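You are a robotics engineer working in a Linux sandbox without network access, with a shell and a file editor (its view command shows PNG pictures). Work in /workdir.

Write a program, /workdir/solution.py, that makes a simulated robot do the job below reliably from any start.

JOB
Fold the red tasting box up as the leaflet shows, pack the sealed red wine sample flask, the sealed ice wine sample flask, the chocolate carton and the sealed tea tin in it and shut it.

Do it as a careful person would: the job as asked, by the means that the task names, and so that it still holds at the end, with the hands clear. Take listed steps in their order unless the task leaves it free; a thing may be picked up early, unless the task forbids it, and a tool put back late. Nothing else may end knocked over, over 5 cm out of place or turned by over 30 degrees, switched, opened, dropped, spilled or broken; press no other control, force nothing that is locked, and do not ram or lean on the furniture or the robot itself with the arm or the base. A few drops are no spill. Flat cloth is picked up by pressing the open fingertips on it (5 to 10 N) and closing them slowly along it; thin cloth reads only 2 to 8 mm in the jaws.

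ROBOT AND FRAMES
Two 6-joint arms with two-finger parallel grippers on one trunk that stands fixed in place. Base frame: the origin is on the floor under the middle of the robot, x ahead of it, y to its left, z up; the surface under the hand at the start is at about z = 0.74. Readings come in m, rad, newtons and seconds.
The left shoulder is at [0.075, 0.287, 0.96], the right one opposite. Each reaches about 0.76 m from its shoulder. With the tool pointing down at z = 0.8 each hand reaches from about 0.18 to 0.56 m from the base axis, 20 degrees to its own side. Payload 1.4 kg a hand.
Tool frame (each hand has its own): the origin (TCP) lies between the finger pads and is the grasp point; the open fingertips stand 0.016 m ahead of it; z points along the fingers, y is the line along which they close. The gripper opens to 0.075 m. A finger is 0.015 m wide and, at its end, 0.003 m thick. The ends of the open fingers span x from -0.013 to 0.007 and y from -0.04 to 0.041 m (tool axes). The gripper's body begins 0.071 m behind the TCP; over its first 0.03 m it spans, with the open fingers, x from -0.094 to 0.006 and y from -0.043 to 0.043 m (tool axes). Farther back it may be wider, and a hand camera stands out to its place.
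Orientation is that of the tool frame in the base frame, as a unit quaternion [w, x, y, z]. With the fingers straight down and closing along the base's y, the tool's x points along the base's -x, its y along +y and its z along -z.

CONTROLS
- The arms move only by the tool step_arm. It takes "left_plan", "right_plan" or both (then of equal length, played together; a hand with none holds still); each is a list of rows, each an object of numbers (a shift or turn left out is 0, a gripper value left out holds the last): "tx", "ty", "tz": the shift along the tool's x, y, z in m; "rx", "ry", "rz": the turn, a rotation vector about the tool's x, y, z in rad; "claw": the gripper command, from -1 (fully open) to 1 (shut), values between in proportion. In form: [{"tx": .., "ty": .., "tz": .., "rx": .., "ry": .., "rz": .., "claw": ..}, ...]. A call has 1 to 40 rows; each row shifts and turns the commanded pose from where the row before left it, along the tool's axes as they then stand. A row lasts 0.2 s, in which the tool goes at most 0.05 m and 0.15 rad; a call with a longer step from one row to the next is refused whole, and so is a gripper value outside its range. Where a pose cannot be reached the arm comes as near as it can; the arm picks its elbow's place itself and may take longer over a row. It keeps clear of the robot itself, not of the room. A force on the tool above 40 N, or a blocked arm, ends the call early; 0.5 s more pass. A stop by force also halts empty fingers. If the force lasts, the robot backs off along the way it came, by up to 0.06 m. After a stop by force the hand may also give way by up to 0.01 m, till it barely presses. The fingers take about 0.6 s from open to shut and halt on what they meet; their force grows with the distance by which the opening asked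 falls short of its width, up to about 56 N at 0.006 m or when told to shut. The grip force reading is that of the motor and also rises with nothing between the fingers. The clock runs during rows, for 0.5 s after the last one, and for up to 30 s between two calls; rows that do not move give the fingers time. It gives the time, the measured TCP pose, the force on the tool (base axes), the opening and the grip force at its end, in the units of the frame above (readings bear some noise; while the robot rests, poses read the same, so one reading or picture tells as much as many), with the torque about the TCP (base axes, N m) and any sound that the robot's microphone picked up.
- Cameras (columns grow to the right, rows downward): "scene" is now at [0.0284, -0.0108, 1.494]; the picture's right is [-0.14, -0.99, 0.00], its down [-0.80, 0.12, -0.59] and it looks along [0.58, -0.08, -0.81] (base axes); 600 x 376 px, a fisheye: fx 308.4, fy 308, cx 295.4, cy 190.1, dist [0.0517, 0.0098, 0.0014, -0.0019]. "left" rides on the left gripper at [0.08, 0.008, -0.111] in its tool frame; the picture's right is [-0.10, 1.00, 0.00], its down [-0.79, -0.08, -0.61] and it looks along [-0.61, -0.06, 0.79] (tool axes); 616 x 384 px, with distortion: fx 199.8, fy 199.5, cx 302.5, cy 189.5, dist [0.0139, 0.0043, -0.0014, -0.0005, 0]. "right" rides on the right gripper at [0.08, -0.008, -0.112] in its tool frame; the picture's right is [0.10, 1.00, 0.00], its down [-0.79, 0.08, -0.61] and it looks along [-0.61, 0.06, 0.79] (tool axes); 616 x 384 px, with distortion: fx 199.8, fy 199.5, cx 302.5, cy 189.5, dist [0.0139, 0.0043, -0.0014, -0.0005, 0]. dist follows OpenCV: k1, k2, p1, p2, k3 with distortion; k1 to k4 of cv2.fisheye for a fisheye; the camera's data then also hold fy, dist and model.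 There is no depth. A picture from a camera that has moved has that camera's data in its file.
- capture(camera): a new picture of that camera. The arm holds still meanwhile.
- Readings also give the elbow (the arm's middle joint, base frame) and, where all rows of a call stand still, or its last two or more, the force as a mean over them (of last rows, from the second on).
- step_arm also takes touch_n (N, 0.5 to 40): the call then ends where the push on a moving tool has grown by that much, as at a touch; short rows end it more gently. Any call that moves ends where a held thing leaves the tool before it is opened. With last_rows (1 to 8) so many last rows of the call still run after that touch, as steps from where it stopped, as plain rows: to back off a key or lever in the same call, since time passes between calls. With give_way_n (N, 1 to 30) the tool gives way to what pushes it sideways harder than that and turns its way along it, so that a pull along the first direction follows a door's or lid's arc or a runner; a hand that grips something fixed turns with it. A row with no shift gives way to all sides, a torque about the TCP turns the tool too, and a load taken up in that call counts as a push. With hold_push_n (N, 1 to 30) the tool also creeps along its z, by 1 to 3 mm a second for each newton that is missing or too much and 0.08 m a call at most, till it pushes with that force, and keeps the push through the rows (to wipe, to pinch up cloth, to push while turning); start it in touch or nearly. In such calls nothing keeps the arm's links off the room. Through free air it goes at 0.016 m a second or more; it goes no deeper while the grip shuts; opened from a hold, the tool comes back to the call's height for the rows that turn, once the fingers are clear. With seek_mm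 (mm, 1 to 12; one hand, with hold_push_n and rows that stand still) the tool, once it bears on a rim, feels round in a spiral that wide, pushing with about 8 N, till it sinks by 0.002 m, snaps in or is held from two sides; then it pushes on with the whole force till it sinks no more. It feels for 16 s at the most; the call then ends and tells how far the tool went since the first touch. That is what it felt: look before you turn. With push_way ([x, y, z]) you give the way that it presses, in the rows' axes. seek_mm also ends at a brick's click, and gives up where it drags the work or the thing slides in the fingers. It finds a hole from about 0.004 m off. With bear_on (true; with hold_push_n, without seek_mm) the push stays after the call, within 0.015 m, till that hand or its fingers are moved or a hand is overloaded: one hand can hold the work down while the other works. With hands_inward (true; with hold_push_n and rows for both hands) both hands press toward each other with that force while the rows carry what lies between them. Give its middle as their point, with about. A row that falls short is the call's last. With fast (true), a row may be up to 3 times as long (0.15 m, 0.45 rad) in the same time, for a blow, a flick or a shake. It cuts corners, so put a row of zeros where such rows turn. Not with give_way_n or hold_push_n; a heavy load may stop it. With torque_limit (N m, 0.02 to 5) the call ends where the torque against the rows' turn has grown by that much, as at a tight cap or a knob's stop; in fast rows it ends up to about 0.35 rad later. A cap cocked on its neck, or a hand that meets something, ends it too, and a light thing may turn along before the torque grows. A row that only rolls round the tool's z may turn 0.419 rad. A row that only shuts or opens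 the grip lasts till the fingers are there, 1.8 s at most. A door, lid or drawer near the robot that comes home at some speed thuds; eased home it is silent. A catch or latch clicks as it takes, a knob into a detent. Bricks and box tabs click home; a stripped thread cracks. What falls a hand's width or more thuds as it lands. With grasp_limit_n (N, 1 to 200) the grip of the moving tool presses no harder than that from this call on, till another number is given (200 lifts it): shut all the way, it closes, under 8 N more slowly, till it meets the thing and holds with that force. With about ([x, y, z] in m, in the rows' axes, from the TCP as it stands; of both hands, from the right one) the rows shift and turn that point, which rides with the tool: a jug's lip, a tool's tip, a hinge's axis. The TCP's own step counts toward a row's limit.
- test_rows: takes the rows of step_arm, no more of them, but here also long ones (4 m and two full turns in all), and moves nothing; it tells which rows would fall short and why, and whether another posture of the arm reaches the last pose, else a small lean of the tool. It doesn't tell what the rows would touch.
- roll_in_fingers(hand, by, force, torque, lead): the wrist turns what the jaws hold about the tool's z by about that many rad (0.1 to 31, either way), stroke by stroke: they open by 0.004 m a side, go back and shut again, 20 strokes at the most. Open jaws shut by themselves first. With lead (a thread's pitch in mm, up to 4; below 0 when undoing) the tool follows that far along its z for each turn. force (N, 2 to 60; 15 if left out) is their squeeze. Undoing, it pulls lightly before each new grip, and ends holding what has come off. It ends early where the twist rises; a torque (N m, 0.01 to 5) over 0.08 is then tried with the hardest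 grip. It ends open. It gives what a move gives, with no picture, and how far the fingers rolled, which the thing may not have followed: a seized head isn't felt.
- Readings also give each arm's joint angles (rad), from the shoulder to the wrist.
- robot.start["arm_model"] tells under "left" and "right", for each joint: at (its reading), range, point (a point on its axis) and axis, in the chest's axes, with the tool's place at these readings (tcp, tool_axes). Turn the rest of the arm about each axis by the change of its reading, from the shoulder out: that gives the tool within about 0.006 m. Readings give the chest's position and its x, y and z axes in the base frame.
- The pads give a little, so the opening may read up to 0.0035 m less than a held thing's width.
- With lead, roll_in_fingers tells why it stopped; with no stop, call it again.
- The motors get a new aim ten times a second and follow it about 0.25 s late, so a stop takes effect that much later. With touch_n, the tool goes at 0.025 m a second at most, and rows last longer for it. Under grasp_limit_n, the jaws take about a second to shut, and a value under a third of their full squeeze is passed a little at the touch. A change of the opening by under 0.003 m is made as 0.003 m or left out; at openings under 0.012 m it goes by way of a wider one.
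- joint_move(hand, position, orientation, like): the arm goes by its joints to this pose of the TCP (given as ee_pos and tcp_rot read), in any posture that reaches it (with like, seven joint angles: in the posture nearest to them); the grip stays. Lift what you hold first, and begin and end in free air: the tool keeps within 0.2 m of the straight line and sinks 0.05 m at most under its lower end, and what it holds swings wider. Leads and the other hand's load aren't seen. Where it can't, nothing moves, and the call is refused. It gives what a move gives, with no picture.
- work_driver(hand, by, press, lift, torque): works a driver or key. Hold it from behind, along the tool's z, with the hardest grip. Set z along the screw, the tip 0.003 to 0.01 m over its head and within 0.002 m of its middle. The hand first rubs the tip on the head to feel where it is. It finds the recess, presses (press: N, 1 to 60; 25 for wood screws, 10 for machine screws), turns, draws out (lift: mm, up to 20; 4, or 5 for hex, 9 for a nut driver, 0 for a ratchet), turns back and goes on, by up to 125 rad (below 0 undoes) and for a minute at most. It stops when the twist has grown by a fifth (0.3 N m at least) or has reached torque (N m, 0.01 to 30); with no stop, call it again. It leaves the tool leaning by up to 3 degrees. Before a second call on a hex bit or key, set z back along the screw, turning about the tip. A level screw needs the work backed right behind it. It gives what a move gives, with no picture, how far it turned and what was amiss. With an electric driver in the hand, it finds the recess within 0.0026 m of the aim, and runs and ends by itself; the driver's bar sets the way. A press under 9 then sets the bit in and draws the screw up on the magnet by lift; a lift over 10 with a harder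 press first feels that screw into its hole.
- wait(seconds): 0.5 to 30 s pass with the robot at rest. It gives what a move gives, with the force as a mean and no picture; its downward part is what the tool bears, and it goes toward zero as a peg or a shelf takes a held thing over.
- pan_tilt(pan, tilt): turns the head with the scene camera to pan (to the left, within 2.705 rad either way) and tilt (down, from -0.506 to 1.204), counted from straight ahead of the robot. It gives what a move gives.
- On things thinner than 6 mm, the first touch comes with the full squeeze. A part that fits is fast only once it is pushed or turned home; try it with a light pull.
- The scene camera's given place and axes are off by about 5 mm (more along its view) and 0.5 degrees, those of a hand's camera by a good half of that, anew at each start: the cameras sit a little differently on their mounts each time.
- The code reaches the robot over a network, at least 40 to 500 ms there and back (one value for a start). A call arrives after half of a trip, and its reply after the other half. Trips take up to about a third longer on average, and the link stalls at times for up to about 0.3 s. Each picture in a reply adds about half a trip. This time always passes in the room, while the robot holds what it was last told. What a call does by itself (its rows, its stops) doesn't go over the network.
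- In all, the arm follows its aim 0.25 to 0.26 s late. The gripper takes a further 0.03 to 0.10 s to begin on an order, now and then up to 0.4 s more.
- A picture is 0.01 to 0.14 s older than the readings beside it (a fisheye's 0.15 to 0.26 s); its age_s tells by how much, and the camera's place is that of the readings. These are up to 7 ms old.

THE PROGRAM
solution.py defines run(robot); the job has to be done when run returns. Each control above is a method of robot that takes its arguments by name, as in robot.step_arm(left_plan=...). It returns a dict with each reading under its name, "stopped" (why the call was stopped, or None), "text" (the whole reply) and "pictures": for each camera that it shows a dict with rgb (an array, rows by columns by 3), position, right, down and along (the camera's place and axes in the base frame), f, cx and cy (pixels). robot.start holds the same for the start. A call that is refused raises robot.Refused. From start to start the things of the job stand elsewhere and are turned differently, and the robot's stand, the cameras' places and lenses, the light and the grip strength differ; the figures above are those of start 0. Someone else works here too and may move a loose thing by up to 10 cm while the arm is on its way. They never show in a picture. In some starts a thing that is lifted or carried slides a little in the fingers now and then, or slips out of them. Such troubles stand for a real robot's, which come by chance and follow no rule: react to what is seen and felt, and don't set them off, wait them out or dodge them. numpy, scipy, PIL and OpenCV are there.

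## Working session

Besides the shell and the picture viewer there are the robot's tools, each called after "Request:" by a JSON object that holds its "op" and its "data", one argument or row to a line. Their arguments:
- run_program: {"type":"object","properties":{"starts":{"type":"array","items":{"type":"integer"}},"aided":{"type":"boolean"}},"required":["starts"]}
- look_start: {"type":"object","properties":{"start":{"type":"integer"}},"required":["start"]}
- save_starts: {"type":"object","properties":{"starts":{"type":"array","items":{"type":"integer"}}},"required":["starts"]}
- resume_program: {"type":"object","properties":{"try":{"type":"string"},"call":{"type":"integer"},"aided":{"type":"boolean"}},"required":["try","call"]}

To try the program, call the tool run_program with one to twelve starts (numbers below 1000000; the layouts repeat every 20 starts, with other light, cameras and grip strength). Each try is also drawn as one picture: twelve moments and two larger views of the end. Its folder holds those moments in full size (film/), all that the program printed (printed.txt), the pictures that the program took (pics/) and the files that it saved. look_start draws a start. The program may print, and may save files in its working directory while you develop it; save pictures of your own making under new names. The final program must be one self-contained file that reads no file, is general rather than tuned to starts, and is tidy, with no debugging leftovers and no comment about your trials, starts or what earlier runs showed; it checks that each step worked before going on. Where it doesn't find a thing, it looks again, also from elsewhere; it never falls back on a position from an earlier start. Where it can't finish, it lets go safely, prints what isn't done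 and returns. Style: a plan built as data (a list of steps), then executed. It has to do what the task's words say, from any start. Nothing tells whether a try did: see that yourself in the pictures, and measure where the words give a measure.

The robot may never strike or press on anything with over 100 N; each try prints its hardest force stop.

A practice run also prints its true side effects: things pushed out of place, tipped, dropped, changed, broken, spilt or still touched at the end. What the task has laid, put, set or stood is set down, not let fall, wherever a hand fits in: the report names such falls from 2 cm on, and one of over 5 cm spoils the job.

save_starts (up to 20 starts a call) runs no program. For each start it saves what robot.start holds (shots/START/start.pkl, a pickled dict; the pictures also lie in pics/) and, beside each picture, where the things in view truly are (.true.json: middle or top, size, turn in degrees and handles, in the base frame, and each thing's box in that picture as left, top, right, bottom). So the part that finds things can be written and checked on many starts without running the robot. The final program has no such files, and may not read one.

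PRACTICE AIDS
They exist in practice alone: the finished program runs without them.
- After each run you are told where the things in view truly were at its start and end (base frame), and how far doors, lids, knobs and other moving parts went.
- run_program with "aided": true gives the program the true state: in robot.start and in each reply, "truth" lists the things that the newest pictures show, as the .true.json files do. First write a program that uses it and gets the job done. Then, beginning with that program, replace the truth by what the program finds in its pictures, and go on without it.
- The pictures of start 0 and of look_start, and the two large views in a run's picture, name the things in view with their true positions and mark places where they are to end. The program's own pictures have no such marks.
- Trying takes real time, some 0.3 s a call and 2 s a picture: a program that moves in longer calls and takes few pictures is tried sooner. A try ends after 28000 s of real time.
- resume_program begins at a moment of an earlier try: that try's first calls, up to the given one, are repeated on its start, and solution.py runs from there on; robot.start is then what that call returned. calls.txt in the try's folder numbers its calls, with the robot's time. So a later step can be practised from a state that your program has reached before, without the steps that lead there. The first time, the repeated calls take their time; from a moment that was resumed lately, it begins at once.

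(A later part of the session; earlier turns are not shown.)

```bash
cd /workdir && cat src/g_fold.py
```

```text
# ---------------------------------------------------------------- folding

class Hold:
    """A fingertip that keeps the box down, at that one of some places and in that posture in which it has
    most room beside the other hand's work."""

    def __init__(self, rig, hand, places, work, force):
        self.rig, self.hand = rig, hand
        busy = np.hstack([rig.posture(OTHER[hand], aim)[1] for aim in work])

        def room(choice):
            _, balls, free = rig.posture(hand, rig.pose(*choice, 0, force=force))
            arm = rig.belief.in_box(balls[0])
            return min(free, clearance(balls, busy), 3 * card_clearance(rig.belief.angles, arm[arm[:, 2] > 25]) - 10)

        choices = [(vec(*place, 2), mirrored(hand, turn(U, roll) @ down(yaw, pitch)))
                   for place in places for yaw in (20, -15, -50, -90, -125) for pitch in (0, -20, -35) for roll in (0, -25)]
        self.place, self.R = max(choices, key=room)
        rig.say('hold', self.place, self.R[:, 0], self.R[:, 2], round(room((self.place, self.R))))  # dev
        self.spot = rig.pose(self.place, self.R, 0)
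        self.above = rig.pose(self.place + 10 * UP, self.R, 0)

    def take(self, force):
        self.spot = self.rig.pose(self.place, self.R, 0)
        self.rig.go({self.hand: [self.press(0), self.press(force)]}, step=8)

    def press(self, force, against=(0, 0, 0)):
        return self.spot._replace(wrench=np.r_[self.rig.belief.box[1] @ against - force * UP, 0, 0, 0])


class Side:
    """A side that lies on the table, as worked on at this u and pitch with the flat back of its hand's shut fingers."""

    def __init__(self, rig, hand, u, pitch):
        self.rig, self.hand, self.name, self.length = rig, hand, hand + ' side', 51
        self.hinge, self.out, self.R = PANELS[self.name].hinge + u * U, PANELS[self.name].out, down(0, pitch)
        self.touch = vec(6 * (pitch < 0), -2 * SIGN[hand], 0)

    @property
    def angle(self):
        return self.rig.belief.angles[self.name]

    def ray(self, angle):
        return self.out * cos(angle) + UP * sin(angle)

    def leaning(self, place, lean, force=(0, 0, 0)):
        """The leading fingertip at a place given from the crease, the hand leaning over the side (below 0: away)."""
        return self.rig.pose(self.hinge + place, turn(np.cross(self.out, UP), lean) @ self.R, 0, self.touch, force)

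    def pose(self, place, lean, force=(0, 0, 0)):
        """The same, with as nearly this lean as the arm can take."""
        aims = [self.leaning(place, lean + change, force) for change in sorted(range(-15, 16, 3), key=abs)]
        return next((aim for aim in aims if self.rig.posture(self.hand, aim)[2] > 4), aims[0])

    def extremes(self):
        """The poses between which the work lies."""
        return [self.leaning(reach * self.ray(angle), lean, -push * self.ray(angle - 15))
                for reach, angle, lean, push in ((60, 0, -10, 0), (51, 52, 22, 9), (38, 145, -30, 0))]

    def room(self):
        return min(25, *(self.rig.posture(self.hand, aim)[2] for aim in self.extremes()))


def take_position(rig, side, hold):
    """Hold the box down with one hand, bring the other beside the side's edge and look."""
    beside = side.pose(side.out * (side.length + 10) + 10 * UP, 15)
    rig.travel({side.hand: beside, hold.hand: hold.above})
    rig.settle(*HANDS, within=2.5, tries=1)
    hold.take(12)
    rig.check(side.hand)


def prise(rig, side, hold, push=12):
    """Get a side's edge off the table: press on it toward the crease and take it up by friction."""
    out, length = side.out, side.length
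    for _ in range(5):
        if side.angle > 9:
            return
        rig.go({side.hand: [side.pose(out * (length + 7) + 3 * UP, 15), side.pose(out * (length + 5), 15, -2 * UP),
                            side.pose(out * length, 15, -3 * out - 2 * UP), side.pose(out * length, 15, -push * out - 2 * UP)],
                hold.hand: [hold.press(14)] * 3 + [hold.press(14, 0.7 * push * out)]}, step=5)
        arc = [(0, 1), (3, 1), (7, 1), (12, 1), (19, 1), (28, 0.95), (38, 0.9), (48, 0.8), (58, 0.6)]
        rig.go({side.hand: [side.pose(length * side.ray(a), 15 + 0.15 * a,
                                      min(2.5, 1 + 0.3 * a) * side.ray(a + 90) - push * part * side.ray(a)) for a, part in arc],
                hold.hand: [hold.press(14, 0.7 * push * part * cos(a) * out) for a, part in arc]}, step=20)
        rig.go({side.hand: [side.pose((length + 9) * side.ray(42), 15), side.pose(out * (length + 10) + 14 * UP, 15)],
                hold.hand: [hold.press(10)]})
        rig.belief.expect(side.name, 16, 12)
        rig.belief.loosen(2)
        rig.look(side.hand, 12)
        rig.look(hold.hand, 8)
        rig.tell('prise')  # dev
    raise Failed(f'the {side.name} does not come off the table')


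def overfold(rig, side, hold, to, seconds):
    """Go under a raised side, bend it this far over and keep it there while the crease sets."""
    length, start = side.length, side.angle

    def under(angle, push):
        lean = np.interp(angle, [10, 50], [-10, -30])
        place = length * side.ray(angle) - 13 * side.ray(max(angle, 85 + lean))
        return side.pose(vec(*place[:2], max(place[2], 0) + 1), lean, push * side.ray(min(angle + 90, max(angle + 90, 150))))

    first = under(start, 0)
    path = [first._replace(tip=first.tip + rig.belief.box[1] @ side.out * 9)]
    path += [under(a, np.interp(a, [start, start + 25], [1, 2.5])) for a in np.linspace(start, to, 10)]
    rig.go({side.hand: path + [under(to, 4)], hold.hand: [hold.press(10)]}, step=13)
    rig.wait(seconds)
    rig.go({side.hand: [side.pose((length - 10) * side.ray(a), -30) for a in (to - 25, 100, 60)]}, step=20)
    rig.belief.expect(side.name, 0.6 * to, 8)


def raise_side(rig, hand):
    s = SIGN[hand]
    side = max((Side(rig, hand, *way) for way in ((0, 0), (-25, 0), (25, 0), (40, 0), (-40, 0), (-30, -12))), key=Side.room)
    rig.say('side', side.hinge, side.touch, round(side.room()))  # dev
    hold = Hold(rig, OTHER[hand], [(side.hinge[0] + 5, -v * s) for v in (38, 20)], side.extremes()[1:], 8 * side.out - 14 * UP)
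    take_position(rig, side, hold)
    prise(rig, side, hold)
    overfold(rig, side, hold, 143, 6)


def pinching(direction, flip):
    """Tool axes, as on the flat blank, of fingers that pinch a panel and point this way along it."""
    along = vec(cos(direction), sin(direction), 0)
    return np.c_[np.cross(flip * UP, along), flip * UP, along]


def on_side(hand, angle, u, height, pitch):
    """The place and tool axes of a hand that pinches the side next to it, which stands at this angle."""
    s = SIGN[hand]
    R, shift = placed({hand + ' side': angle})[hand + ' side']
    return R @ vec(u, s * (106 + height), 0) + shift, R @ pinching(-s * (90 + pitch), -s)


def slide(rig, course, hand='right'):
    """Take the box by an upright side and slide it through some places."""
    def grip(pitch, place, width=0, height=31, lift=0):
        point, R = on_side(hand, rig.belief.angles[hand + ' side'], 0, height, pitch)
        return Aim(vec(*place[:2], TABLE + lift) + turn(UP, place[2]) @ point, turn(UP, place[2]) @ R, width, NO_PUSH)

    def room(pitch):
        return min(20, *(rig.posture(hand, grip(pitch, place, 24, 66))[2] for place in (rig.belief.place, *course)))

    pitch = max((0, -10, 10, -20, -30), key=room)
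    rig.travel({hand: grip(pitch, rig.belief.place, 24, 66), OTHER[hand]: rest(OTHER[hand])})
    rig.check(hand)
    start, end = rig.belief.place, course[-1]
    rig.go({hand: [grip(pitch, start, 24, 56), grip(pitch, start, 24)]}, step=15)
    rig.settle(hand, within=2.5, tries=1)
    rig.go({hand: [grip(pitch, start)] * 3 + [grip(pitch, place, lift=2) for place in course]}, step=12, swing=0.07)
    rig.settle(hand, within=3)
    rig.go({hand: [grip(pitch, end, 20)] * 3 + [grip(pitch, end, 20, 85)]})
    rig.belief.assume(Belief.PLACE, end, 1)
    rig.check(hand, 6)
    rig.tell('slid')  # dev


def slide_to_bench(rig):
    course, rig.course = rig.course[1:], rig.course[-1:] * 2
    slide(rig, course)


def fold_ear(rig, hand, end):
    """Pinch an ear and turn it in as far as the wrist goes. Its side is kept short of upright, or the ear would jam."""
    s, e, side, ear = SIGN[hand], {'front': -1, 'back': 1}[end], hand + ' side', f'{hand} {end} ear'
    start = rig.belief.angles[ear]

    def grip(way, angle, width=0, lift=0):
        R, shift = placed({side: min(rig.belief.angles[side], 84), ear: angle})[ear]
        return rig.pose(R @ vec(e * (92 if way[0] else 104), s * (133 + lift), 0) + shift, R @ turn(U, -90 * s) @ down(*way), width)

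    def farthest(way):
        angle = start
        while angle < 150 and rig.posture(hand, grip(way, angle, 28 * (angle == start)))[2] > 0:
            angle += 3
        return angle - 3

    way = max(((yaw, pitch) for pitch in (0, -8, 8, -16, 16, -24) for yaw in (0, 180)),
              key=lambda way: farthest(way) - abs(way[1]) / 2)
    most = farthest(way)
    rig.say(ear, way, most)  # dev
    stroke = [grip(way, a) for a in np.linspace(start, most, int((most - start) / 7) + 2)]
    hold = Hold(rig, OTHER[hand], [(190, -50 * s), (150, -85 * s), (-5, -55 * s)], stroke[::4], -6 * UP)
    rig.travel({hand: grip(way, start, 24, 32), hold.hand: hold.above})
    hold.take(6)
    rig.check(hand)
    rig.go({hand: [grip(way, start, 24, 20), grip(way, start, 24)]}, step=15)
    rig.settle(hand, within=2.5, tries=1)
    rig.go({hand: [grip(way, a) for a in [start] * 2 + [*np.arange(start, most, 7), most]]}, swing=0.135)
    rig.wait(5)
    back = 0.58 * most
    rig.go({hand: [grip(way, a) for a in np.arange(most, back, -7)] + [grip(way, back, 20)] * 3 + [grip(way, back, 20, 36)]}, swing=0.135)
    rig.belief.expect(ear, back, 8)


TIPS_FORWARD = [(72, pitch, 86, 400) for pitch in (15, 22)]
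TIPS_BACK = [(most, -52, lean, 240) for most in (85, 80) for lean in (96, 94)]


def tip_tray(rig, wall, ways, squeeze, end_x):
    """Take the tray by both sides and tip it onto a wall, so that the table folds that wall up. Of the ways to do it
    (how far, the hands' pitch and lean, the x at which the crease then lies) the first within reach is taken."""
    hinge, out, x = PANELS[wall].hinge, PANELS[wall].out, rig.belief.box[0][0]

    def grip(hand, way, tilt, width=0, lift=0, push=0, base=0):
        most, pitch, lean, crease_x = way
        place, R = on_side(hand, rig.belief.angles[hand + ' side'] if width else lean, 25 * out[0], 31 + lift, pitch)
        tipped = turn(np.cross(UP, out), tilt)
        place = hinge + tipped @ (place - hinge)
        place[0] += base + (crease_x - x - hinge[0] - base) * (1 - cos(tilt)) / (1 - cos(most))
        return rig.pose(place, tipped @ R, width, force=-push * UP)

    def both(stages, **options):
        rig.go({h: [grip(h, way, *stage) for stage in stages] for h in HANDS}, **options)

    def room(way):
        stages = [(0, 24, 35), (0,), (way[0] / 2,), (way[0], 0, 0, 3), (0, 0, 0, 0, moved), (0, 20, 0, 0, moved)]
        postures = [[rig.posture(h, grip(h, way, *stage)) for h in HANDS] for stage in stages]
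        return min(min(6, left[2], right[2], clearance(left[1], right[1]) - 7) for left, right in postures)

    moved = max(shift for shift in np.arange(end_x - x, -100, -2) if leaflet_gap(rig, rig.belief.place + shift * U) > 4)
    way = max(ways, key=room)
    angle = way[0]
    rig.say('tip', way, round(room(way)), round(moved))  # dev
    rig.travel({h: grip(h, way, 0, 24, 35) for h in HANDS})
    rig.check('left')
    rig.look('right')
    both([(0, 24, 25), (0, 24)], step=15)
    rig.settle(*HANDS, within=2.5, tries=1)
    tilts = np.linspace(0, angle, 15)
    both([(0,)] * 3 + [(a, 0, 0, -0.5) for a in tilts] + [(angle, 0, 0, 3)], grasp_limit_n=squeeze)
    rig.wait(5)
    both([(a, 0, 0, 0, moved) for a in [*tilts[::-1], 0]] + [(0, 20, 0, 0, moved)] * 3)
    both([(0, 20, 40, 0, moved)], grasp_limit_n=200)
    rig.belief.x[Belief.PLACE] += rig.belief.box[1] @ U * moved
    rig.belief.expect(wall, 36, 6)


# The stages of the roll: the front wall's angle, the inner wall's to it, the hand's lean, the grip's width, the push.
ROLLING = [(0, 0, -5, 0, 0), (60, 8, -15, 0, 1), (80, 22, -20, 20, 1.5), (90, 35, -25, 44, 2), (92, 60, -25, 44, 3),
           (92, 90, -20, 44, 4), (91, 115, -10, 40, 4), (90, 140, 0, 32, 3)]


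def roll_front(rig, hand):
    """Push the front wall up against a side that the other hand keeps upright, roll the inner wall over the ears
    with one finger while the other backs the front wall, and pinch the two together till the tabs are home."""
    s, v, other = SIGN[hand], 15 * SIGN[hand], OTHER[hand]
    R0 = mirrored(hand, down(-90, -15))
    ahead = np.sign(R0[0, 1]) * V

    def at(wall, roll, lean, width, push=0, off=2):
        R, shift = placed({'front wall': wall, 'wall top': roll / 2, 'inner wall': roll / 2})['inner wall']
        edge = R @ vec(-171.5, v, -off) + shift
        aims = [rig.pose(edge + 15 * turn(V, max(wall + roll, 104 + angle)) @ U, turn(V, angle) @ R0, width,
                         ahead * width / 2, push * R[:, 2]) for angle in range(lean, lean + 31, 3)]
        return next((aim for aim in aims if rig.posture(hand, aim)[2] > 4), aims[0])

    def side(angle, width, lift=0, push=0):
        return rig.pose(*on_side(other, angle, 12, 29 + lift, 5), width, force=push * vec(0, s * 0.5, -1))

    angles = rig.belief.angles
    wall, roll, now = angles['front wall'], angles['wall top'] + angles['inner wall'], angles[other + ' side']
    first = sum(w + r < wall + roll + 15 for w, r, *_ in ROLLING[1:-1])
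    stages = [(wall, roll, *ROLLING[first][2:4], 0, off) for off in (14, 2)]
    stages += [(max(w, wall), max(r, roll), *how) for w, r, *how in ROLLING[first + 1:]]
    rig.travel({hand: at(*stages[0]), other: side(now, 24, 35)}, 110)
    rig.go({other: [side(now, 24), side(now, 24), side(90, 0), side(90, 0), side(92, 0, 0, 6)]}, step=15)
    rig.belief.expect(other + ' side', 91, 2)
    rig.check(hand)

    def astride(z, width, lean=0, push=0):
        return rig.pose((-66, v, z), turn(V, lean) @ R0, width, -ahead * max(width, 6) / 2, -push * UP)

    rig.go({hand: [at(*stage) for stage in stages]}, step=12)
    rig.go({hand: [astride(4, 26, 0, 10)]}, step=12)
    rig.go({hand: [astride(7, 24), astride(8, 14)]}, step=12)
    rig.go({hand: [astride(8, 0, -3), astride(8, 0, -8), astride(8, 0)]}, step=12)
    rig.wait(2)
    rig.go({hand: [rig.pose((-63, v, z), R0, 26) for z in (10, 10, 10, 75)], other: [side(90, 20)] * 3 + [side(90, 20, 40)]})
    for crease in ('front wall', 'wall top', 'inner wall', *(f'{h} {part}' for h in HANDS for part in ('side', 'front ear'))):
        rig.belief.expect(crease, 90, 1)


def press_tabs(rig, hand):
    """Pinch the rolled wall lightly, which brings its tabs over their slots, and press it down till they click."""
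    other, s = OTHER[hand], SIGN[hand]

    def pinch(z, width):
        return rig.pose((-63, 66 * s, z), mirrored(hand, down(-90, -15)), width)

    def press(z, force=0):
        return rig.pose((-62, -62 * s, z), turn(V, 8) @ mirrored(other, down(-10, 0, -8)), 0, force=-force * UP)

    rig.travel({hand: pinch(68, 30), other: press(66)})
    rig.check(other)
    rig.look(hand)
    rig.go({hand: [pinch(58, 30), pinch(12, 30)], other: [press(60)]}, step=15)
    rig.settle(*HANDS)
    rig.go({hand: [pinch(12, 0)] * 2}, grasp_limit_n=8)
    rig.go({other: [press(53, 20)]})
    rig.go({hand: [pinch(12, 24)] * 2}, grasp_limit_n=200)
    for force in (24, 28):
        if rig.clicks < 2:
            rig.go({other: [press(53, force)]})
    rig.go({other: [press(53), press(85)], hand: [pinch(12, 24), pinch(80, 24)]})
```

```bash
cd /workdir && cat src/h_lid.py src/i_pack.py src/z_run.py
```

```text
# ---------------------------------------------------------------- the lid

# How a flap of the lid is folded: where the left hand would pinch it, which ways the fingers may point along it, at
# which angles the back wall and the lid may be meanwhile, how far it is bent and for how many seconds.
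Flap = namedtuple('Flap', 'spot ways lids angle seconds')
WING = Flap((196, 126, 0), (108, 116, 124, 132, 140), [(45, 42), (50, 47)], 152, 20)
TUCK = Flap((262, 45, 0), (130, 140, 150), [(45, 15), (45, 25)], 110, 8)
# The way of the fingertip that pushes the tuck in and lowers it: u, z, the hand's lean, the grip's width, the push.
TUCKING = [(-63, 106, -1, 50, 0), (-57, 96, -10, 47, 0.6), (-50, 87, -15, 47, 1.2), (-44, 81, -16, 47, 1.7),
           (-47, 59, -17, 50, 1.3), (-53, 52, -14, 54, 0.9)]


def lid_angles(rig):
    return rig.belief.angles['back wall'], rig.belief.angles['lid']


def fold_lid_flap(rig, hand, name, flap):
    """Pinch a wing or the tuck, and turn it in as far as the wrist goes, with the lid where that is farthest."""
    s, other, start = SIGN[hand], OTHER[hand], rig.belief.angles[name]

    def grip(way, back, lid, angle, width=0, away=0, sink=0):
        places = placed({'back wall': back, 'lid': lid, name: angle})
        R, shift = places[name]
        return rig.pose(R @ mirrored(hand, flap.spot) + shift - sink * sin(angle - start) * places['lid'][0][:, 2],
                        R @ pinching(-s * way, -s), width, away * UP)

    def reaches(*stage):
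        return rig.posture(hand, grip(*stage))[2] > 0

    def span(choice):
        way, bent = choice
        least = next((a for a in start + np.arange(0, 41, 5)
                      if reaches(way, *lid_angles(rig), a, 36, 35, 35) and reaches(way, *lid_angles(rig), a)), None)
        most = next((a for a in range(flap.angle, 80, -2) if reaches(way, *bent, a)), 0)
        return (0, 0) if least is None else (most, -least)

    way, bent = max(((way, bent) for way in flap.ways for bent in flap.lids), key=span)
    most, least = span((way, bent)) * vec(1, -1)
    if not most:
        raise OutOfReach(f'the {hand} hand cannot reach the {name}')
    rig.say(name, way, bent, most, round(least))  # dev
    press = [rig.pose((-25, -96 * s, z), mirrored(other, down(0, 0, -60)), 0, force=-force * UP)
             for z, force in ((64, 0), (51, 0), (51, 8))]
    rig.travel({hand: grip(way, *lid_angles(rig), least, 36, 35, 35), other: press[0]}, 110)
    rig.go({other: press[1:]}, step=8)
    rig.check(hand)
    rig.settle(hand, within=2.5, tries=1)
    rig.go({hand: [grip(way, *lid_angles(rig), least, 36, 0, 35)]}, step=15)
    first, upright, sprung = vec(*lid_angles(rig), least), vec(*bent, max(80, least + 15)), 0.62 * most
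    stages = [first, first, *np.linspace(first, upright, 6), *np.linspace(upright, (*bent, most), 8)[1:]]
    rig.go({hand: [grip(way, *stage) for stage in stages]}, step=15)
    rig.wait(flap.seconds)
    rig.go({hand: [grip(way, *bent, a) for a in np.linspace(most, sprung, 8)]}, step=15)
    free = (40, 20)
    if flap is TUCK:
        far = next((a for a in range(66, 20, -3) if reaches(way, 50, a, 45)), 20)
        rig.go({hand: [grip(way, *stage) for stage in np.linspace((*bent, sprung), (50, far, 45), 5)]}, step=15)
        rig.wait(3)
        free = (48, 0.55 * far)
    rig.go({hand: [grip(way, *free, sprung, *opening) for opening in [(0,)] + [(24,)] * 3 + [(24, 45)]]}, step=15)
    for crease, angle in zip(('back wall', 'lid', name), (39, 20, 0.6 * most)):
        rig.belief.expect(crease, angle, 6)


def spread_sides(rig):
    """Push both sides out as far as the ears let them go, to make room for the wings."""
    def at(hand, v, z, push=0):
        return rig.pose(mirrored(hand, (-20, v, z)), mirrored(hand, down(20, 0, 3)), 0, force=push * SIGN[hand] * V)

    rig.travel({h: at(h, 91, 64) for h in HANDS})
    rig.check('left')
    stages = [(91, 40), (103, 40), (103, 40, 3), (103, 40, 3), (103, 40, 3), (103, 40), (91, 40), (91, 80)]
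    rig.go({h: [at(h, *stage) for stage in stages] for h in HANDS}, step=10)


def ray(angle):
    return vec(cos(angle), 0, sin(angle))


class Fork:
    """A hand astride the lid's front crease, with the far finger for the lid and the near one for the tuck."""

    def __init__(self, rig, hand):
        self.rig, self.hand = rig, hand

    def near(self, u, z, lean, width, force=(0, 0, 0), finger=-1):
        """The near fingertip at a place, with the hand leaning away from the robot (below 0: toward it)."""
        R = mirrored(self.hand, down(-90, -28))
        return self.rig.pose((u, 10 * SIGN[self.hand], z), turn(V, lean) @ R, width,
                             finger * np.sign(R[0, 1]) * width / 2 * V, force)

    def far(self, u, z, lean, width=OPEN, force=(0, 0, 0)):
        return self.near(u, z, lean, width, force, 1)

    def on_lid(self, back, lid, lean, width=OPEN, off=(0, 0, 0)):
        u, _, z = vec(66, 0, 1) + 52 * ray(back) + 121.2 * ray(back + lid) - 27 * ray(max(back + lid, 90 - lean)) + off
        return self.far(u, z, lean, width)

    def follow(self, path, step):
        """Go through a path, at whose end nothing may hold the fingers up."""
        self.rig.go({self.hand: path}, step=step)
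        if self.rig.tool(self.hand)[0][2] > path[-1].tip[2] + 10:
            raise Failed('the lid is stuck')


def shut_lid(rig, hand):
    """Draw the lid over. While the other hand backs the box, come down on the tuck, push it in and lower it behind
    the front wall. Then press the lid down, and leave straight upward, in case it springs open."""
    s, other, fork = SIGN[hand], OTHER[hand], Fork(rig, hand)

    def backing(u, z, force=0):
        R = turn(V, 16 - z / 7) @ mirrored(other, down(-97, -38))
        return rig.pose((u, (18 - 0.7 * z) * s, z), R, 0, force=-force * UP)

    lookout = rig.pose((-10, -200 * s, 130), mirrored(other, down(-75, -35)), OPEN)
    rig.travel({hand: fork.on_lid(*lid_angles(rig), -10, off=(18, 0, 72)), other: lookout}, 130)
    rig.check(hand)
    back, lid = lid_angles(rig)
    rig.go({hand: [fork.on_lid(back, lid, -10, off=18 * U)]}, step=20)
    rig.settle(hand, within=2.5, tries=1)
    stages = [(back, lid, -10), (max(back, 70), max(lid, 30), -5), (90, max(lid, 40), -5), (90, max(lid, 50), 3)]
    try:
        fork.follow([fork.on_lid(*stage) for stage in stages], 8)
        rig.belief.expect('back wall', 89, 3)
        rig.belief.expect('lid', stages[-1][1] - 2, 5)
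        rig.check(other, 4)
        rig.look(hand)
        rig.tell('drawn')  # dev
        rig.go({other: [backing(130, 100), backing(110, 30), backing(84, 10)]}, step=20)
        rig.settle(*HANDS, within=2.5, tries=1)
        rig.go({other: [backing(62, 9), backing(62, 9), backing(62, 2), backing(62, 2, 8)]}, step=5)
        fork.follow([fork.on_lid(90, 58, 15, width) for width in (OPEN, 50, 50, 50)], 8)
        fork.follow([fork.near(u, z, lean, width, push * U) for u, z, lean, width, push in TUCKING], 5)
        fork.follow([fork.far(-3, 59, 0), fork.far(-5, 54, 3), fork.far(-5, 54, 3, force=-UP)], 4)
        rig.wait(12)
    finally:
        if rig.at(other)[2] < 50:
            rig.go({other: [backing(75, 8), backing(110, 30), backing(130, 100), lookout]}, step=20)
        rig.go({hand: [rig.lifted(hand, rig.aim[hand], 205)]}, step=15)
    for crease in ('back wall', 'lid', 'tuck'):
        rig.belief.expect(crease, 90, 4)


# ---------------------------------------------------------------- packing

GRIP_HEIGHT = 7


def grip_room(rig, hand, aim):
    """How much room the joints, the elbow's bend and the card leave a hand there."""
    q, balls, free = rig.posture(hand, aim)
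    return min(free, 30 * (q[2] - 0.3), 8 + card_clearance(rig.belief.angles, rig.belief.in_box(balls[0])), 15)


def pick_up(rig, name, goal):
    """Take a sample by its sides, leaning as suits both where it lies and goal(yaw, pitch), where it is to go."""
    item, hand = ITEMS[name], ITEMS[name].hand

    def grip(yaw, pitch):
        spot = rig.spots[name]
        if item.length != item.width:
            yaw = spot[2] + 180 * round((yaw - spot[2]) / 180)
        return Aim(vec(*spot[:2], TABLE + GRIP_HEIGHT), down(yaw, pitch), item.width + 22, NO_PUSH)

    def room(way):
        return min(grip_room(rig, hand, aim) for aim in (grip(*way), goal(*way))) - abs(way[1]) / 10 + cos(way[0]) / 2

    def shift_seen_from(height):
        rig.go({hand: [rig.lifted(hand, grip(*way), height)]}, step=20)
        rig.settle(hand, within=2.5, tries=1)
        before = rig.spots[name]
        if not sight(rig, name, rig.shoot(hand), before, 36):
            raise Failed(f'the {name} has moved')
        return norm((rig.spots[name] - before)[:2])

    yaws = rig.spots[name][2] + np.arange(0, 360, 30 if item.length == item.width else 180)
    way = max(((yaw, pitch) for yaw in yaws for pitch in range(-40, 31, 10)), key=room)
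    rig.say('way', way, round(room(way)))  # dev
    rig.travel({hand: rig.lifted(hand, grip(*way), 85)})
    if not sight(rig, name, rig.shoot(hand), rig.spots[name], 120):
        raise Failed(f'the {name} is no longer where it was')
    if not any(shift_seen_from(item.height + 14) < 7 for _ in range(3)) or shift_seen_from(GRIP_HEIGHT) > 12:
        raise Failed(f'the {name} does not stay in its place')
    rig.go({hand: [rig.aim[hand]._replace(width=0)] * 2}, grasp_limit_n=10)
    if abs(rig.width(hand) - item.width) > 6:
        raise Failed(f'the fingers have missed the {name}')
    rig.load = {hand: rig.aim[hand]}
    return way


def carry(rig, name, goal):
    """Pick a sample up and set its middle down where the fingertips of goal(yaw, pitch) are."""
    item, hand = ITEMS[name], ITEMS[name].hand
    way = pick_up(rig, name, goal)
    rig.travel({hand: rig.lifted(hand, goal(*way)._replace(width=0), 75)}, 75)
    shot = rig.shoot(hand)
    rig.belief.loosen(4)
    rig.learn(shot, 12)
    tip, R = rig.tool(hand)
    offset, yaws = 0, bearing(*R[:2, 1]) + vec(80, 90, 100)
    if sight(rig, name, shot, tip, 18, tip[2] - TABLE - GRIP_HEIGHT, yaws):
        offset = (middle(item, rig.spots[name]) - tip) @ np.cross(R[:, 1], UP)
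    aim = goal(*way)
    aim = aim._replace(tip=aim.tip - offset * np.cross(aim.R[:, 1], UP))
    rig.go({hand: [rig.lifted(hand, aim._replace(width=0), 66)]})
    rig.settle(hand)
    rig.go({hand: [aim._replace(width=0, wrench=vec(0, 0, -1, 0, 0, 0))]}, step=12)
    rig.load = {}
    rig.go({hand: [aim] * 3 + [rig.lifted(hand, aim, 85)]}, step=15, grasp_limit_n=200)
    shot = rig.shoot(hand)
    rig.belief.loosen(3)
    rig.learn(shot, 12)
    if not sight(rig, name, shot, aim.tip, 24, 0, yaws):
        raise Failed(f'the {name} is not to be seen where it was put')


def is_aside(rig, name):
    return name in rig.spots and room_beside(rig, footprint(ITEMS[name], rig.spots[name])) > -8 * ITEMS[name].flask


def set_aside(rig, name):
    """Move a sample to a free place near by, out of the way of the folding."""
    locate(rig, name, survey(rig))
    item, spot = ITEMS[name], rig.spots[name]
    others = np.vstack([footprint(ITEMS[other], where) for other, where in rig.spots.items() if other != name])

    def merit(place):
        outline = footprint(item, place)
        room = min(room_beside(rig, outline), -away_from(rig.belief.table, outline).max(), cdist(outline, others).min() - 15)
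        return min(room, 25) - norm((place - spot)[:2]) / 30 - (place[2] != spot[2])

    place = max((vec(x, y * SIGN[item.hand], yaw) for x in range(300, 521, 20) for y in range(60, 561, 15)
                 for yaw in (spot[2], 0)), key=merit)
    rig.say('aside', place, round(merit(place)))  # dev
    carry(rig, name, lambda yaw, pitch: Aim(middle(item, place) + GRIP_HEIGHT * UP, down(yaw if place[2] else 0, pitch),
                                            item.width + 20, NO_PUSH))


def is_packed(rig, name):
    if name not in rig.spots:
        return False
    u, v, _ = rig.belief.in_box(footprint(ITEMS[name], rig.spots[name])).T
    return -57 < u.min() and u.max() < 64 and np.abs(v).max() < 103


def pack(rig, name):
    item = ITEMS[name]
    u, v, yaw = item.berth
    locate(rig, name, survey(rig))
    if not is_packed(rig, name):
        carry(rig, name, lambda _, pitch: rig.pose((u, v, CARD + GRIP_HEIGHT), down(yaw, pitch), item.width + 8))
    rig.tell(name)  # dev


# ---------------------------------------------------------------- the job

def folded(crease, least):
    return lambda rig: rig.belief.angles[crease] >= least


def is_rolled(rig):
    angles = rig.belief.angles
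    return angles['front wall'] > 78 and angles['wall top'] + angles['inner wall'] > 160


def is_shut(rig):
    angles = rig.belief.angles
    return angles['back wall'] > 82 and angles['back wall'] + angles['lid'] > 176


# A step: what it is for, what does it and with which arguments, what tells that it is done (None: having run), and
# which creases are looked at afterward.
Step = namedtuple('Step', 'purpose act arguments done watch', defaults=((), None, ()))
PLAN = [
    Step('find the flat box', calibrate),
    Step('find the samples', locate_all),
    Step('choose where to fold the box', choose_bench),
    *(Step(f'set the {name} aside', set_aside, (name,), partial(is_aside, name=name))
      for name, item in ITEMS.items() if not item.flask),
    Step('fold the right side up', raise_side, ('right',), folded('right side', 72), ['right side']),
    Step('slide the box into place', slide_to_bench, (), lambda rig: is_at(rig, rig.course[-1])),
    Step('find the samples again', locate_all),
    *(Step(f'take the {name} out of the way', set_aside, (name,), partial(is_aside, name=name)) for name in ITEMS),
    Step('fold the left side up', raise_side, ('left',), folded('left side', 72), ['left side']),
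    *(Step(f'fold the {h} {end} ear in', fold_ear, (h, end), folded(f'{h} {end} ear', 74), [f'{h} {end} ear'])
      for h in HANDS for end in ('back', 'front')),
    Step('fold the front wall up', tip_tray, ('front wall', TIPS_FORWARD, 200, 380), folded('front wall', 28),
         ['front wall']),
    Step('roll the inner wall over the ears', roll_front, ('left',), is_rolled, ['inner wall']),
    Step('press the tabs home', press_tabs, ('left',), lambda rig: rig.clicks >= 2),
    Step('fold the back wall up', tip_tray, ('back wall', TIPS_BACK, 12, 345), folded('back wall', 26), ['back wall']),
    *(Step(f'pack the {name}', pack, (name,), partial(is_packed, name=name)) for name in ITEMS),
    Step('bring the tray to the middle', slide, ([MIDDLE],), partial(is_at, place=MIDDLE)),
    *(Step(f'fold the {h} wing in', fold_lid_flap, (h, f'{h} wing', WING), folded(f'{h} wing', 85.5),
           ['lid', f'{h} wing']) for h in HANDS),
    Step('fold the tuck in', fold_lid_flap, ('right', 'tuck', TUCK), folded('tuck', 52), ['lid', 'tuck']),
    Step('spread the sides', spread_sides),
    Step('shut the lid', shut_lid, ('left',), is_shut, ['lid', 'tuck'])]


def let_go(rig):
    """Put back a sample that is still held, stop pressing, open the fingers and lift both hands."""
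    for hand, origin in rig.load.items():
        if rig.width(hand) > 15:
            rig.travel({hand: rig.lifted(hand, origin, 40)})
            rig.go({hand: [origin]}, step=12)
    rig.load = {}
    opened = {h: Aim(*rig.tool(h), min(rig.width(h) + 14, OPEN), NO_PUSH) for h in HANDS}
    rig.go({h: [aim] * 3 + [rig.lifted(h, aim, 85)] for h, aim in opened.items()}, step=15, grasp_limit_n=200)
    for hand in HANDS:
        rig.pin(hand)
    rig.show(*HANDS, tag='pinned')  # dev


def carry_out(rig, step, tries=5):
    """Work at a step till it is done. After a mishap, let go and take stock before trying again."""
    mishap = None
    for attempt in range(tries + 1):
        try:
            if mishap:
                let_go(rig)
                survey(rig, step.watch)
                mishap = None
            if attempt and step.watch:
                measure(rig, step.watch)
            if step.done and step.done(rig):
                return
            if attempt < tries:
                rig.say(f'== #{rig.calls} {step.purpose} {attempt or ""}')  # dev
                step.act(rig, *step.arguments)
                if not step.done:
                    return
        except (Failed, rig.robot.Refused) as error:
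            mishap = error
            rig.say(f'#{rig.calls} MISHAP {error}')  # dev
    raise Failed(mishap or f'{tries} tries did not do it')


def run(robot):
    rig = Rig(robot)
    for index, step in enumerate(PLAN):
        try:
            carry_out(rig, step)
        except Failed as error:
            print(f'Could not {step.purpose}: {error}.')
            print('Not done:', '; '.join(later.purpose for later in PLAN[index:]))
            for withdraw in (let_go, park):
                with suppress(Failed, robot.Refused):
                    withdraw(rig)
            return
    print('The box is folded, packed and shut.')
```

```bash
cd /workdir && cat dev/harness.py dev/mk.py dev/e9.py dev/sum.sh dev/final.py
```

```text
import pickle, traceback
DRY=False; DIG=0; CHEAT=False
def I(v): return ','.join(str(int(round(x))) for x in v)
def AB(n): return ''.join(w[0] for w in n.replace('red tasting box ','').replace('lid wing','wing').replace('lid flap','tuck').split()).upper()
def tang(T): return ' '.join(sorted(f"{AB(t['name'])}={t['now']:.{DIG}f}" for t in T or [] if 'now' in t and abs(t['now'])>2))+''.join(f" B{I(np.array(t['centre'])*1000)},{t['yaw']+90:.0f},{t.get('tilt',0):.0f}" for t in T or [] if t['name']=='red tasting box')
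class Dev(Rig):
    def __init__(s,robot):
        s.io=dict(out=open('out.txt','w'),log=[],states={},T=None,A={})
        if STATE:
            d=pickle.loads(STATE); A={}
            for h in HANDS: A[h]=Arm.__new__(Arm); A[h].__dict__.update(d['arms'][h])
            b=Belief(A); b.__dict__.update(d['belief']); d.update(arms=A,belief=b,aim={h:Aim(*a) for h,a in d['aim'].items()},load={h:Aim(*a) for h,a in (d['load'] or {}).items()},robot=robot); s.__dict__.update(d)
        else: s.calls=0; Rig.__init__(s,robot)
    def mark(s):
        d={k:v for k,v in s.__dict__.items() if k not in('io','robot')}
        d.update(arms={h:a.__dict__ for h,a in s.arms.items()},belief={k:v for k,v in s.belief.__dict__.items() if k!='arms'},aim={h:tuple(a) for h,a in s.aim.items()},load={h:tuple(a) for h,a in s.load.items()},reply={k:v for k,v in s.reply.items() if k not in('pictures','truth')})
        s.io['states'][s.calls]=pickle.dumps(d)
    def say(s,*a): print(*a,file=s.io['out'],flush=True)
    def call(s,control,**k):
        s.mark(); r=Rig.call(s,control,**k); s.calls+=1
        if r.get('truth'): s.io['T']=r['truth']
        for t in r.get('truth') or []:
            n=t['name'].replace('red tasting box ','').replace('lid wing','wing').replace('lid flap','tuck')
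            if 'now' in t and n in CREASES: s.io['A'][n]=(t['now'],s.calls)
        extra=[(k,r[k]) for k in r if not any(x in k for x in ('allow','arm_model','_ee_pos','_tcp_rot','contact_force','wrist_torque','gripper_width','finger_force','joint angles','_elbow','chest','head pan','mean force','stops so far')) and k not in ('stopped','text','time','truth','pictures','taken')]
        if extra: s.say(f'#{s.calls} !!',str(extra)[:200])
        return r
    def show(s,*hs,tag=''):
        o=f'#{s.calls} {tag}'
        for h in hs:
            t=s.at(h); o+=f" {h[0]} {I(t)} e {I(t-s.belief.in_box(s.aim[h].tip))} F {I(s.reply[h+'_contact_force'])} w{s.width(h):.0f}"
        s.say(o,'|',tang(s.io['T']))
    def go(s,paths,*a,**k):
        import sys
        try: Rig.go(s,paths,*a,**k)
        finally:
            f=sys._getframe(1)
            if f.f_code.co_name not in ('settle','calibrate','travel','take'): s.show(*(HANDS if f.f_code.co_name=='follow' else paths),tag=f.f_code.co_name)
    def shoot(s,camera):
        sh=Rig.shoot(s,camera); s.io['log'].append(dict(call=s.calls,shot=(camera,sh.picture,sh.q,sh.widths),x=s.belief.x.copy(),P=s.belief.P.copy(),truth=s.io['T'])); return sh
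    def look(s,camera,*a,**k):
        if DRY: s.calls+=1; return {n:(50,50) for n in PANELS}
        r=Rig.look(s,camera,*a,**k); s.io['log'][-1].update(x1=s.belief.x.copy(),counts=r)
        if not r: s.say(f'#{s.calls} look {camera} FAILED')
        return r
    def tell(s,tag=''):
        s.say(f"#{s.calls} [{tag}] t={s.reply['time']:.0f} est",' '.join(sorted(f'{AB(n)}={a:.0f}' for n,a in s.belief.angles.items() if abs(a)>2)),'B'+I(s.belief.x[Belief.PLACE]),'| true',tang(s.io['T']))
    def titems(s):
        T={t['name']:t for t in s.io['T'] or []}; b=T.get('red tasting box')
        if b: s.say('items',' '.join(f"{n.replace('sealed ','')[:3]} {I((np.array(t['centre'])-b['centre'])*1000@turn(UP,b['yaw']+90))},{t['yaw']-b['yaw']:.0f}" for n,t in T.items() if 'sealed' in n or 'choc' in n))
    def measured(s,creases):
        if not DRY: s.io['log'][-1].update(measure=creases,xm=s.belief.x.copy(),Pm=s.belief.P.copy(),A=dict(s.io['A']))
    def cheat(s):
        for n,(a,c) in s.io['A'].items():
            if abs(a-s.belief.angles[n])>6 and c>s.calls-4:
                s.say('CHEAT' if CHEAT else 'OFF',n,round(s.belief.angles[n]),round(a))
                if CHEAT: s.belief.expect(n,a,2)
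def run(robot):
    np.set_printoptions(suppress=True,linewidth=200,precision=2)
    g=Dev(robot); _rv=Belief.revise
    def rv(b,*a):
        A=b.angles; r=not DRY and _rv(b,*a)
        if r: g.say(f'#{g.calls} REVISED',*(f'{AB(n)} {A[n]:.0f}->{x:.0f}' for n,x in b.angles.items() if x!=A[n]))
        return r
    Belief.revise=rv
    try: main(g)
    except Exception: g.say(f'#{g.calls}',' / '.join(l.strip() for l in traceback.format_exc().splitlines() if 'File' in l and 'line' in l)[-300:],traceback.format_exc().splitlines()[-1])
    g.mark(); pickle.dump(g.io['log'],open('log.pkl','wb')); pickle.dump(g.io['states'],open('states.pkl','wb'))
# mk.py exp1,exp2 [RUN CALL]
import sys,pickle,glob
st=None
if len(sys.argv)>2: st=pickle.load(open(glob.glob(f'/workdir/runs/{sys.argv[2]}*/states.pkl')[0],'rb'))[int(sys.argv[3])]
rd=lambda n:open(f'/workdir/dev/{n}.py').read()
open('/workdir/solution.py','w').write(''.join(open(f).read() for f in sorted(glob.glob('/workdir/src/*.py')))+f'\nSTATE={st!r}\n'+rd('harness')+''.join(rd(n) for n in sys.argv[1].split(',')))
def main(g):
    for i in range(getattr(g,'step',0),len(PLAN)):
        g.step=i
        if PLAN[i].purpose.startswith(STOP): break
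        carry_out(g,PLAN[i],TRIES)
        if PLAN[i].act in (pack,shut_lid): g.titems()
    g.tell('END')
STOP='xx'; TRIES=4
# sum.sh RUN [pattern]: brief log
for d in /workdir/runs/$1*/; do echo "--${d##*runs/}"; grep -E "${2:-== .* [0-9]$|MISHAP|CHEAT|OFF|FAILED|File|!!|END|items}" $d/out.txt | sed -E 's/File "solution.py", line [0-9]+, in (run|main|carry_out)( \/ )?//g' | cut -c1-${3:-170}; done
# builds the final solution.py (no harness, no dev lines)
import glob
s=''.join(l for f in sorted(glob.glob('/workdir/src/*.py')) for l in open(f) if not l.rstrip().endswith('# dev'))
open('/workdir/solution.py','w').write(s.rstrip()+'\n')
```

```bash
cd /workdir && grep -v OFF runs/048_start14/out.txt | cut -c1-220 | sed -n 1,80p
```

```text
== #0 find the flat box 
== #28 find the samples 
#30 [] t=34 est  B419,129,-26 | true  B430,129,741,-25,0
sight red  scene [-151.  160.] 69.0 0.62 -2.16
sight ice  scene [-43. 209.] 0.0 0.8 0.25
sight choc scene [  29. -314.] 147.0 0.72 
sight tea  scene [ 136. -246.] 0.0 0.79 
== #30 choose where to fold the box 
course [419. 129. -26.] [427.  64. -13.] [375.   0.   0.] cost 0.0 gaps [ -2.   7.  39.  70. 116.] 140
== #30 set the chocolate carton aside 
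#32 [] t=38 est  B419,129,-26 | true  B430,129,741,-25,0
sight choc scene [  29. -314.] 147.0 0.72 
aside [ 300. -255.  147.] 22
way (np.float64(327.0), 0) 15
sight choc right [  26. -313.] 147.0 0.73 
#35 shift_seen_from r 27,-313,36 e 1,1,2 F 3,1,-1 w67 |  B430,129,741,-25,0
sight choc right [  26. -312.] 147.0 0.76 
#37 shift_seen_from r 27,-311,9 e 1,1,2 F 0,0,0 w67 |  B430,129,741,-25,0
sight choc right [  25. -313.] 147.0 0.69 
#39 pick_up r 26,-312,7 e 1,0,0 F 0,1,0 w45 |  B430,129,741,-25,0
sight choc right [  59. -394.] 145.49344080484406 0.83 
#42 carry r 60,-395,67 e 1,1,1 F -1,0,0 w45 |  B430,129,741,-25,0
#43 carry r 59,-397,7 e 0,-1,0 F -1,1,2 w45 |  B430,129,741,-25,0
#44 carry r 57,-398,83 e -2,-2,-2 F 0,0,-1 w65 |  B430,129,741,-25,0
sight choc right [  60. -396.] 146.99344080484406 0.74 
== #45 set the tea tin aside 
#47 [] t=62 est  B419,129,-26 | true  B430,129,741,-25,0
sight tea  scene [ 136. -246.] 0.0 0.79 
aside [ 440. -240.    0.] 22
way (np.float64(0.0), 0) 16
sight tea  right [ 132. -245.] 0.0 0.76 
#50 shift_seen_from r 134,-244,37 e 2,1,1 F -3,-1,1 w72 |  B430,129,741,-25,0
sight tea  right [ 131. -245.] 0.0 0.74 
#52 shift_seen_from r 132,-243,7 e 1,1,0 F -3,-2,2 w72 |  B430,129,741,-25,0
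sight tea  right [ 130. -245.] 0.0 0.73 
#54 pick_up r 132,-244,6 e 2,0,-1 F 0,-1,0 w49 |  B430,129,741,-25,0
#55 !! [('stopped in row 5 (right hand)', 'the held thing left the tool; the commanded pose is now the measured one')]
#55 MISHAP a move was cut short (stopped in row 5 (right hand): the held thing left the tool; the commanded pose is now the measured one)
#57 let_go r 132,-244,11 e 2,0,4 F 0,0,0 w0 |  B430,129,741,-25,0
#58 let_go l -235,221,189 e 0,0,0 F 0,0,0 w14 r 131,-246,81 e -2,-2,-4 F 0,-1,0 w14 |  B430,129,741,-25,0
#60 pinned l -236,220,189 e 0,0,0 F -1,0,0 w14 r 132,-245,82 e 0,-1,-3 F -3,-1,0 w14 |  B430,129,741,-25,0
#62 [] t=88 est  B420,129,-26 | true  B430,129,741,-25,0
== #62 set the tea tin aside 1
#64 [] t=90 est  B420,129,-26 | true  B430,129,741,-25,0
sight tea  scene [ 126. -210.] 0.0 0.79 
aside [ 500. -225.    0.] 21
way (np.float64(0.0), 0) 16
sight tea  right [ 123. -210.] 0.0 0.77 
#67 shift_seen_from r 123,-209,40 e 1,0,4 F -4,-1,1 w72 |  B430,129,741,-25,0
sight tea  right [ 121. -209.] 0.0 0.75 
#70 shift_seen_from r 122,-208,7 e 1,1,0 F 0,0,1 w72 |  B430,129,741,-25,0
sight tea  right [ 121. -209.] 0.0 0.74 
#72 pick_up r 121,-210,4 e -1,-1,-3 F -2,-1,0 w49 |  B430,129,741,-25,0
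sight tea  right [ 226. -280.] 0.0 0.75 
#75 carry r 220,-285,61 e -2,-1,-5 F 2,1,0 w49 |  B430,129,741,-25,0
#78 carry r 223,-284,9 e 1,1,2 F 1,0,1 w49 |  B430,129,741,-25,0
#79 carry r 222,-284,81 e 1,0,-4 F 0,-1,0 w70 |  B430,129,741,-25,0
sight tea  right [ 223. -285.] 0.0 0.77 
== #80 fold the right side up 
side [ -30. -106.    0.] [6. 2. 0.] 19
hold [-25.  38.   2.] [-0.79 -0.05 -0.61] [ 0.55 -0.48 -0.68] 24
#85 prise r -18,-86,8 e 6,72,6 F 0,-1,-2 w0 l -52,-8,3 e -28,-45,1 F 2,0,11 w0 |  B435,141,741,-25,0
#86 prise r -22,-96,32 e 3,39,-13 F -4,-5,0 w0 l -52,-4,2 e -28,-41,0 F 0,-4,14 w0 |  B435,141,741,-25,0
#87 prise r -25,-170,13 e -1,-2,-3 F 1,2,-1 w0 l -51,-2,3 e -27,-39,1 F -3,-2,12 w0 |  B435,141,741,-25,0
#89 [prise] t=128 est RS=-2 B424,136,-25 | true  B435,141,741,-25,0
#90 prise r -22,-153,3 e 3,5,2 F -6,-11,1 w0 l -52,-18,5 e -28,-46,3 F 1,2,16 w0 |  B435,141,741,-25,0
#91 prise r -24,-96,29 e 0,38,-16 F -3,-5,0 w0 l -52,-11,5 e -28,-40,3 F -2,-2,17 w0 | RS=3 B436,145,741,-23,0
#92 prise r -26,-171,13 e -2,-3,-3 F 1,2,0 w0 l -52,-10,5 e -27,-38,3 F -3,-3,13 w0 | RS=3 B436,145,741,-23,0
#94 [prise] t=137 est  B425,140,-24 | true RS=3 B436,145,741,-23,0
#95 prise r -23,-155,3 e 1,4,1 F -6,-13,2 w0 l -51,-19,6 e -28,-44,4 F 2,3,15 w0 | RS=3 B436,145,741,-23,0
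#96 prise r -24,-133,43 e 1,1,-2 F -6,-10,4 w0 l -51,-14,5 e -28,-40,3 F -1,-3,16 w0 | RS=56 B437,145,741,-23,0
#97 prise r -24,-172,12 e 0,-3,-4 F 2,2,0 w0 l -50,-13,6 e -27,-39,4 F -2,-2,12 w0 | RS=25 B437,145,741,-23,0
#99 [prise] t=145 est RS=24 B425,141,-24 | true RS=25 B437,145,741,-23,0
#100 overfold r -24,-80,25 e 0,-2,1 F -1,-4,3 w0 l -49,-14,6 e -27,-38,4 F -3,-4,13 w0 | RBE=-3 RFE=-3 RS=139 B437,146,741,-23,0
#102 overfold r -24,-130,34 e 0,-1,-2 F 2,3,-2 w0 | RS=82 B437,146,741,-23,0
#106 [right side] t=162 est RS=82 B425,141,-24 | true RS=82 B437,146,741,-23,0
== #106 slide the box into place 
#109 slide r 2,-111,35 e 2,-1,3 F -3,-3,1 w24 | RS=82 B437,146,741,-23,0
#111 slide r 57,-250,31 e -1,2,-2 F 2,3,0 w1 | RS=82 B389,6,741,0,0
#113 slide r 59,-262,82 e -1,-3,-3 F 2,0,-2 w20 | RS=82 B388,3,741,0,0
```

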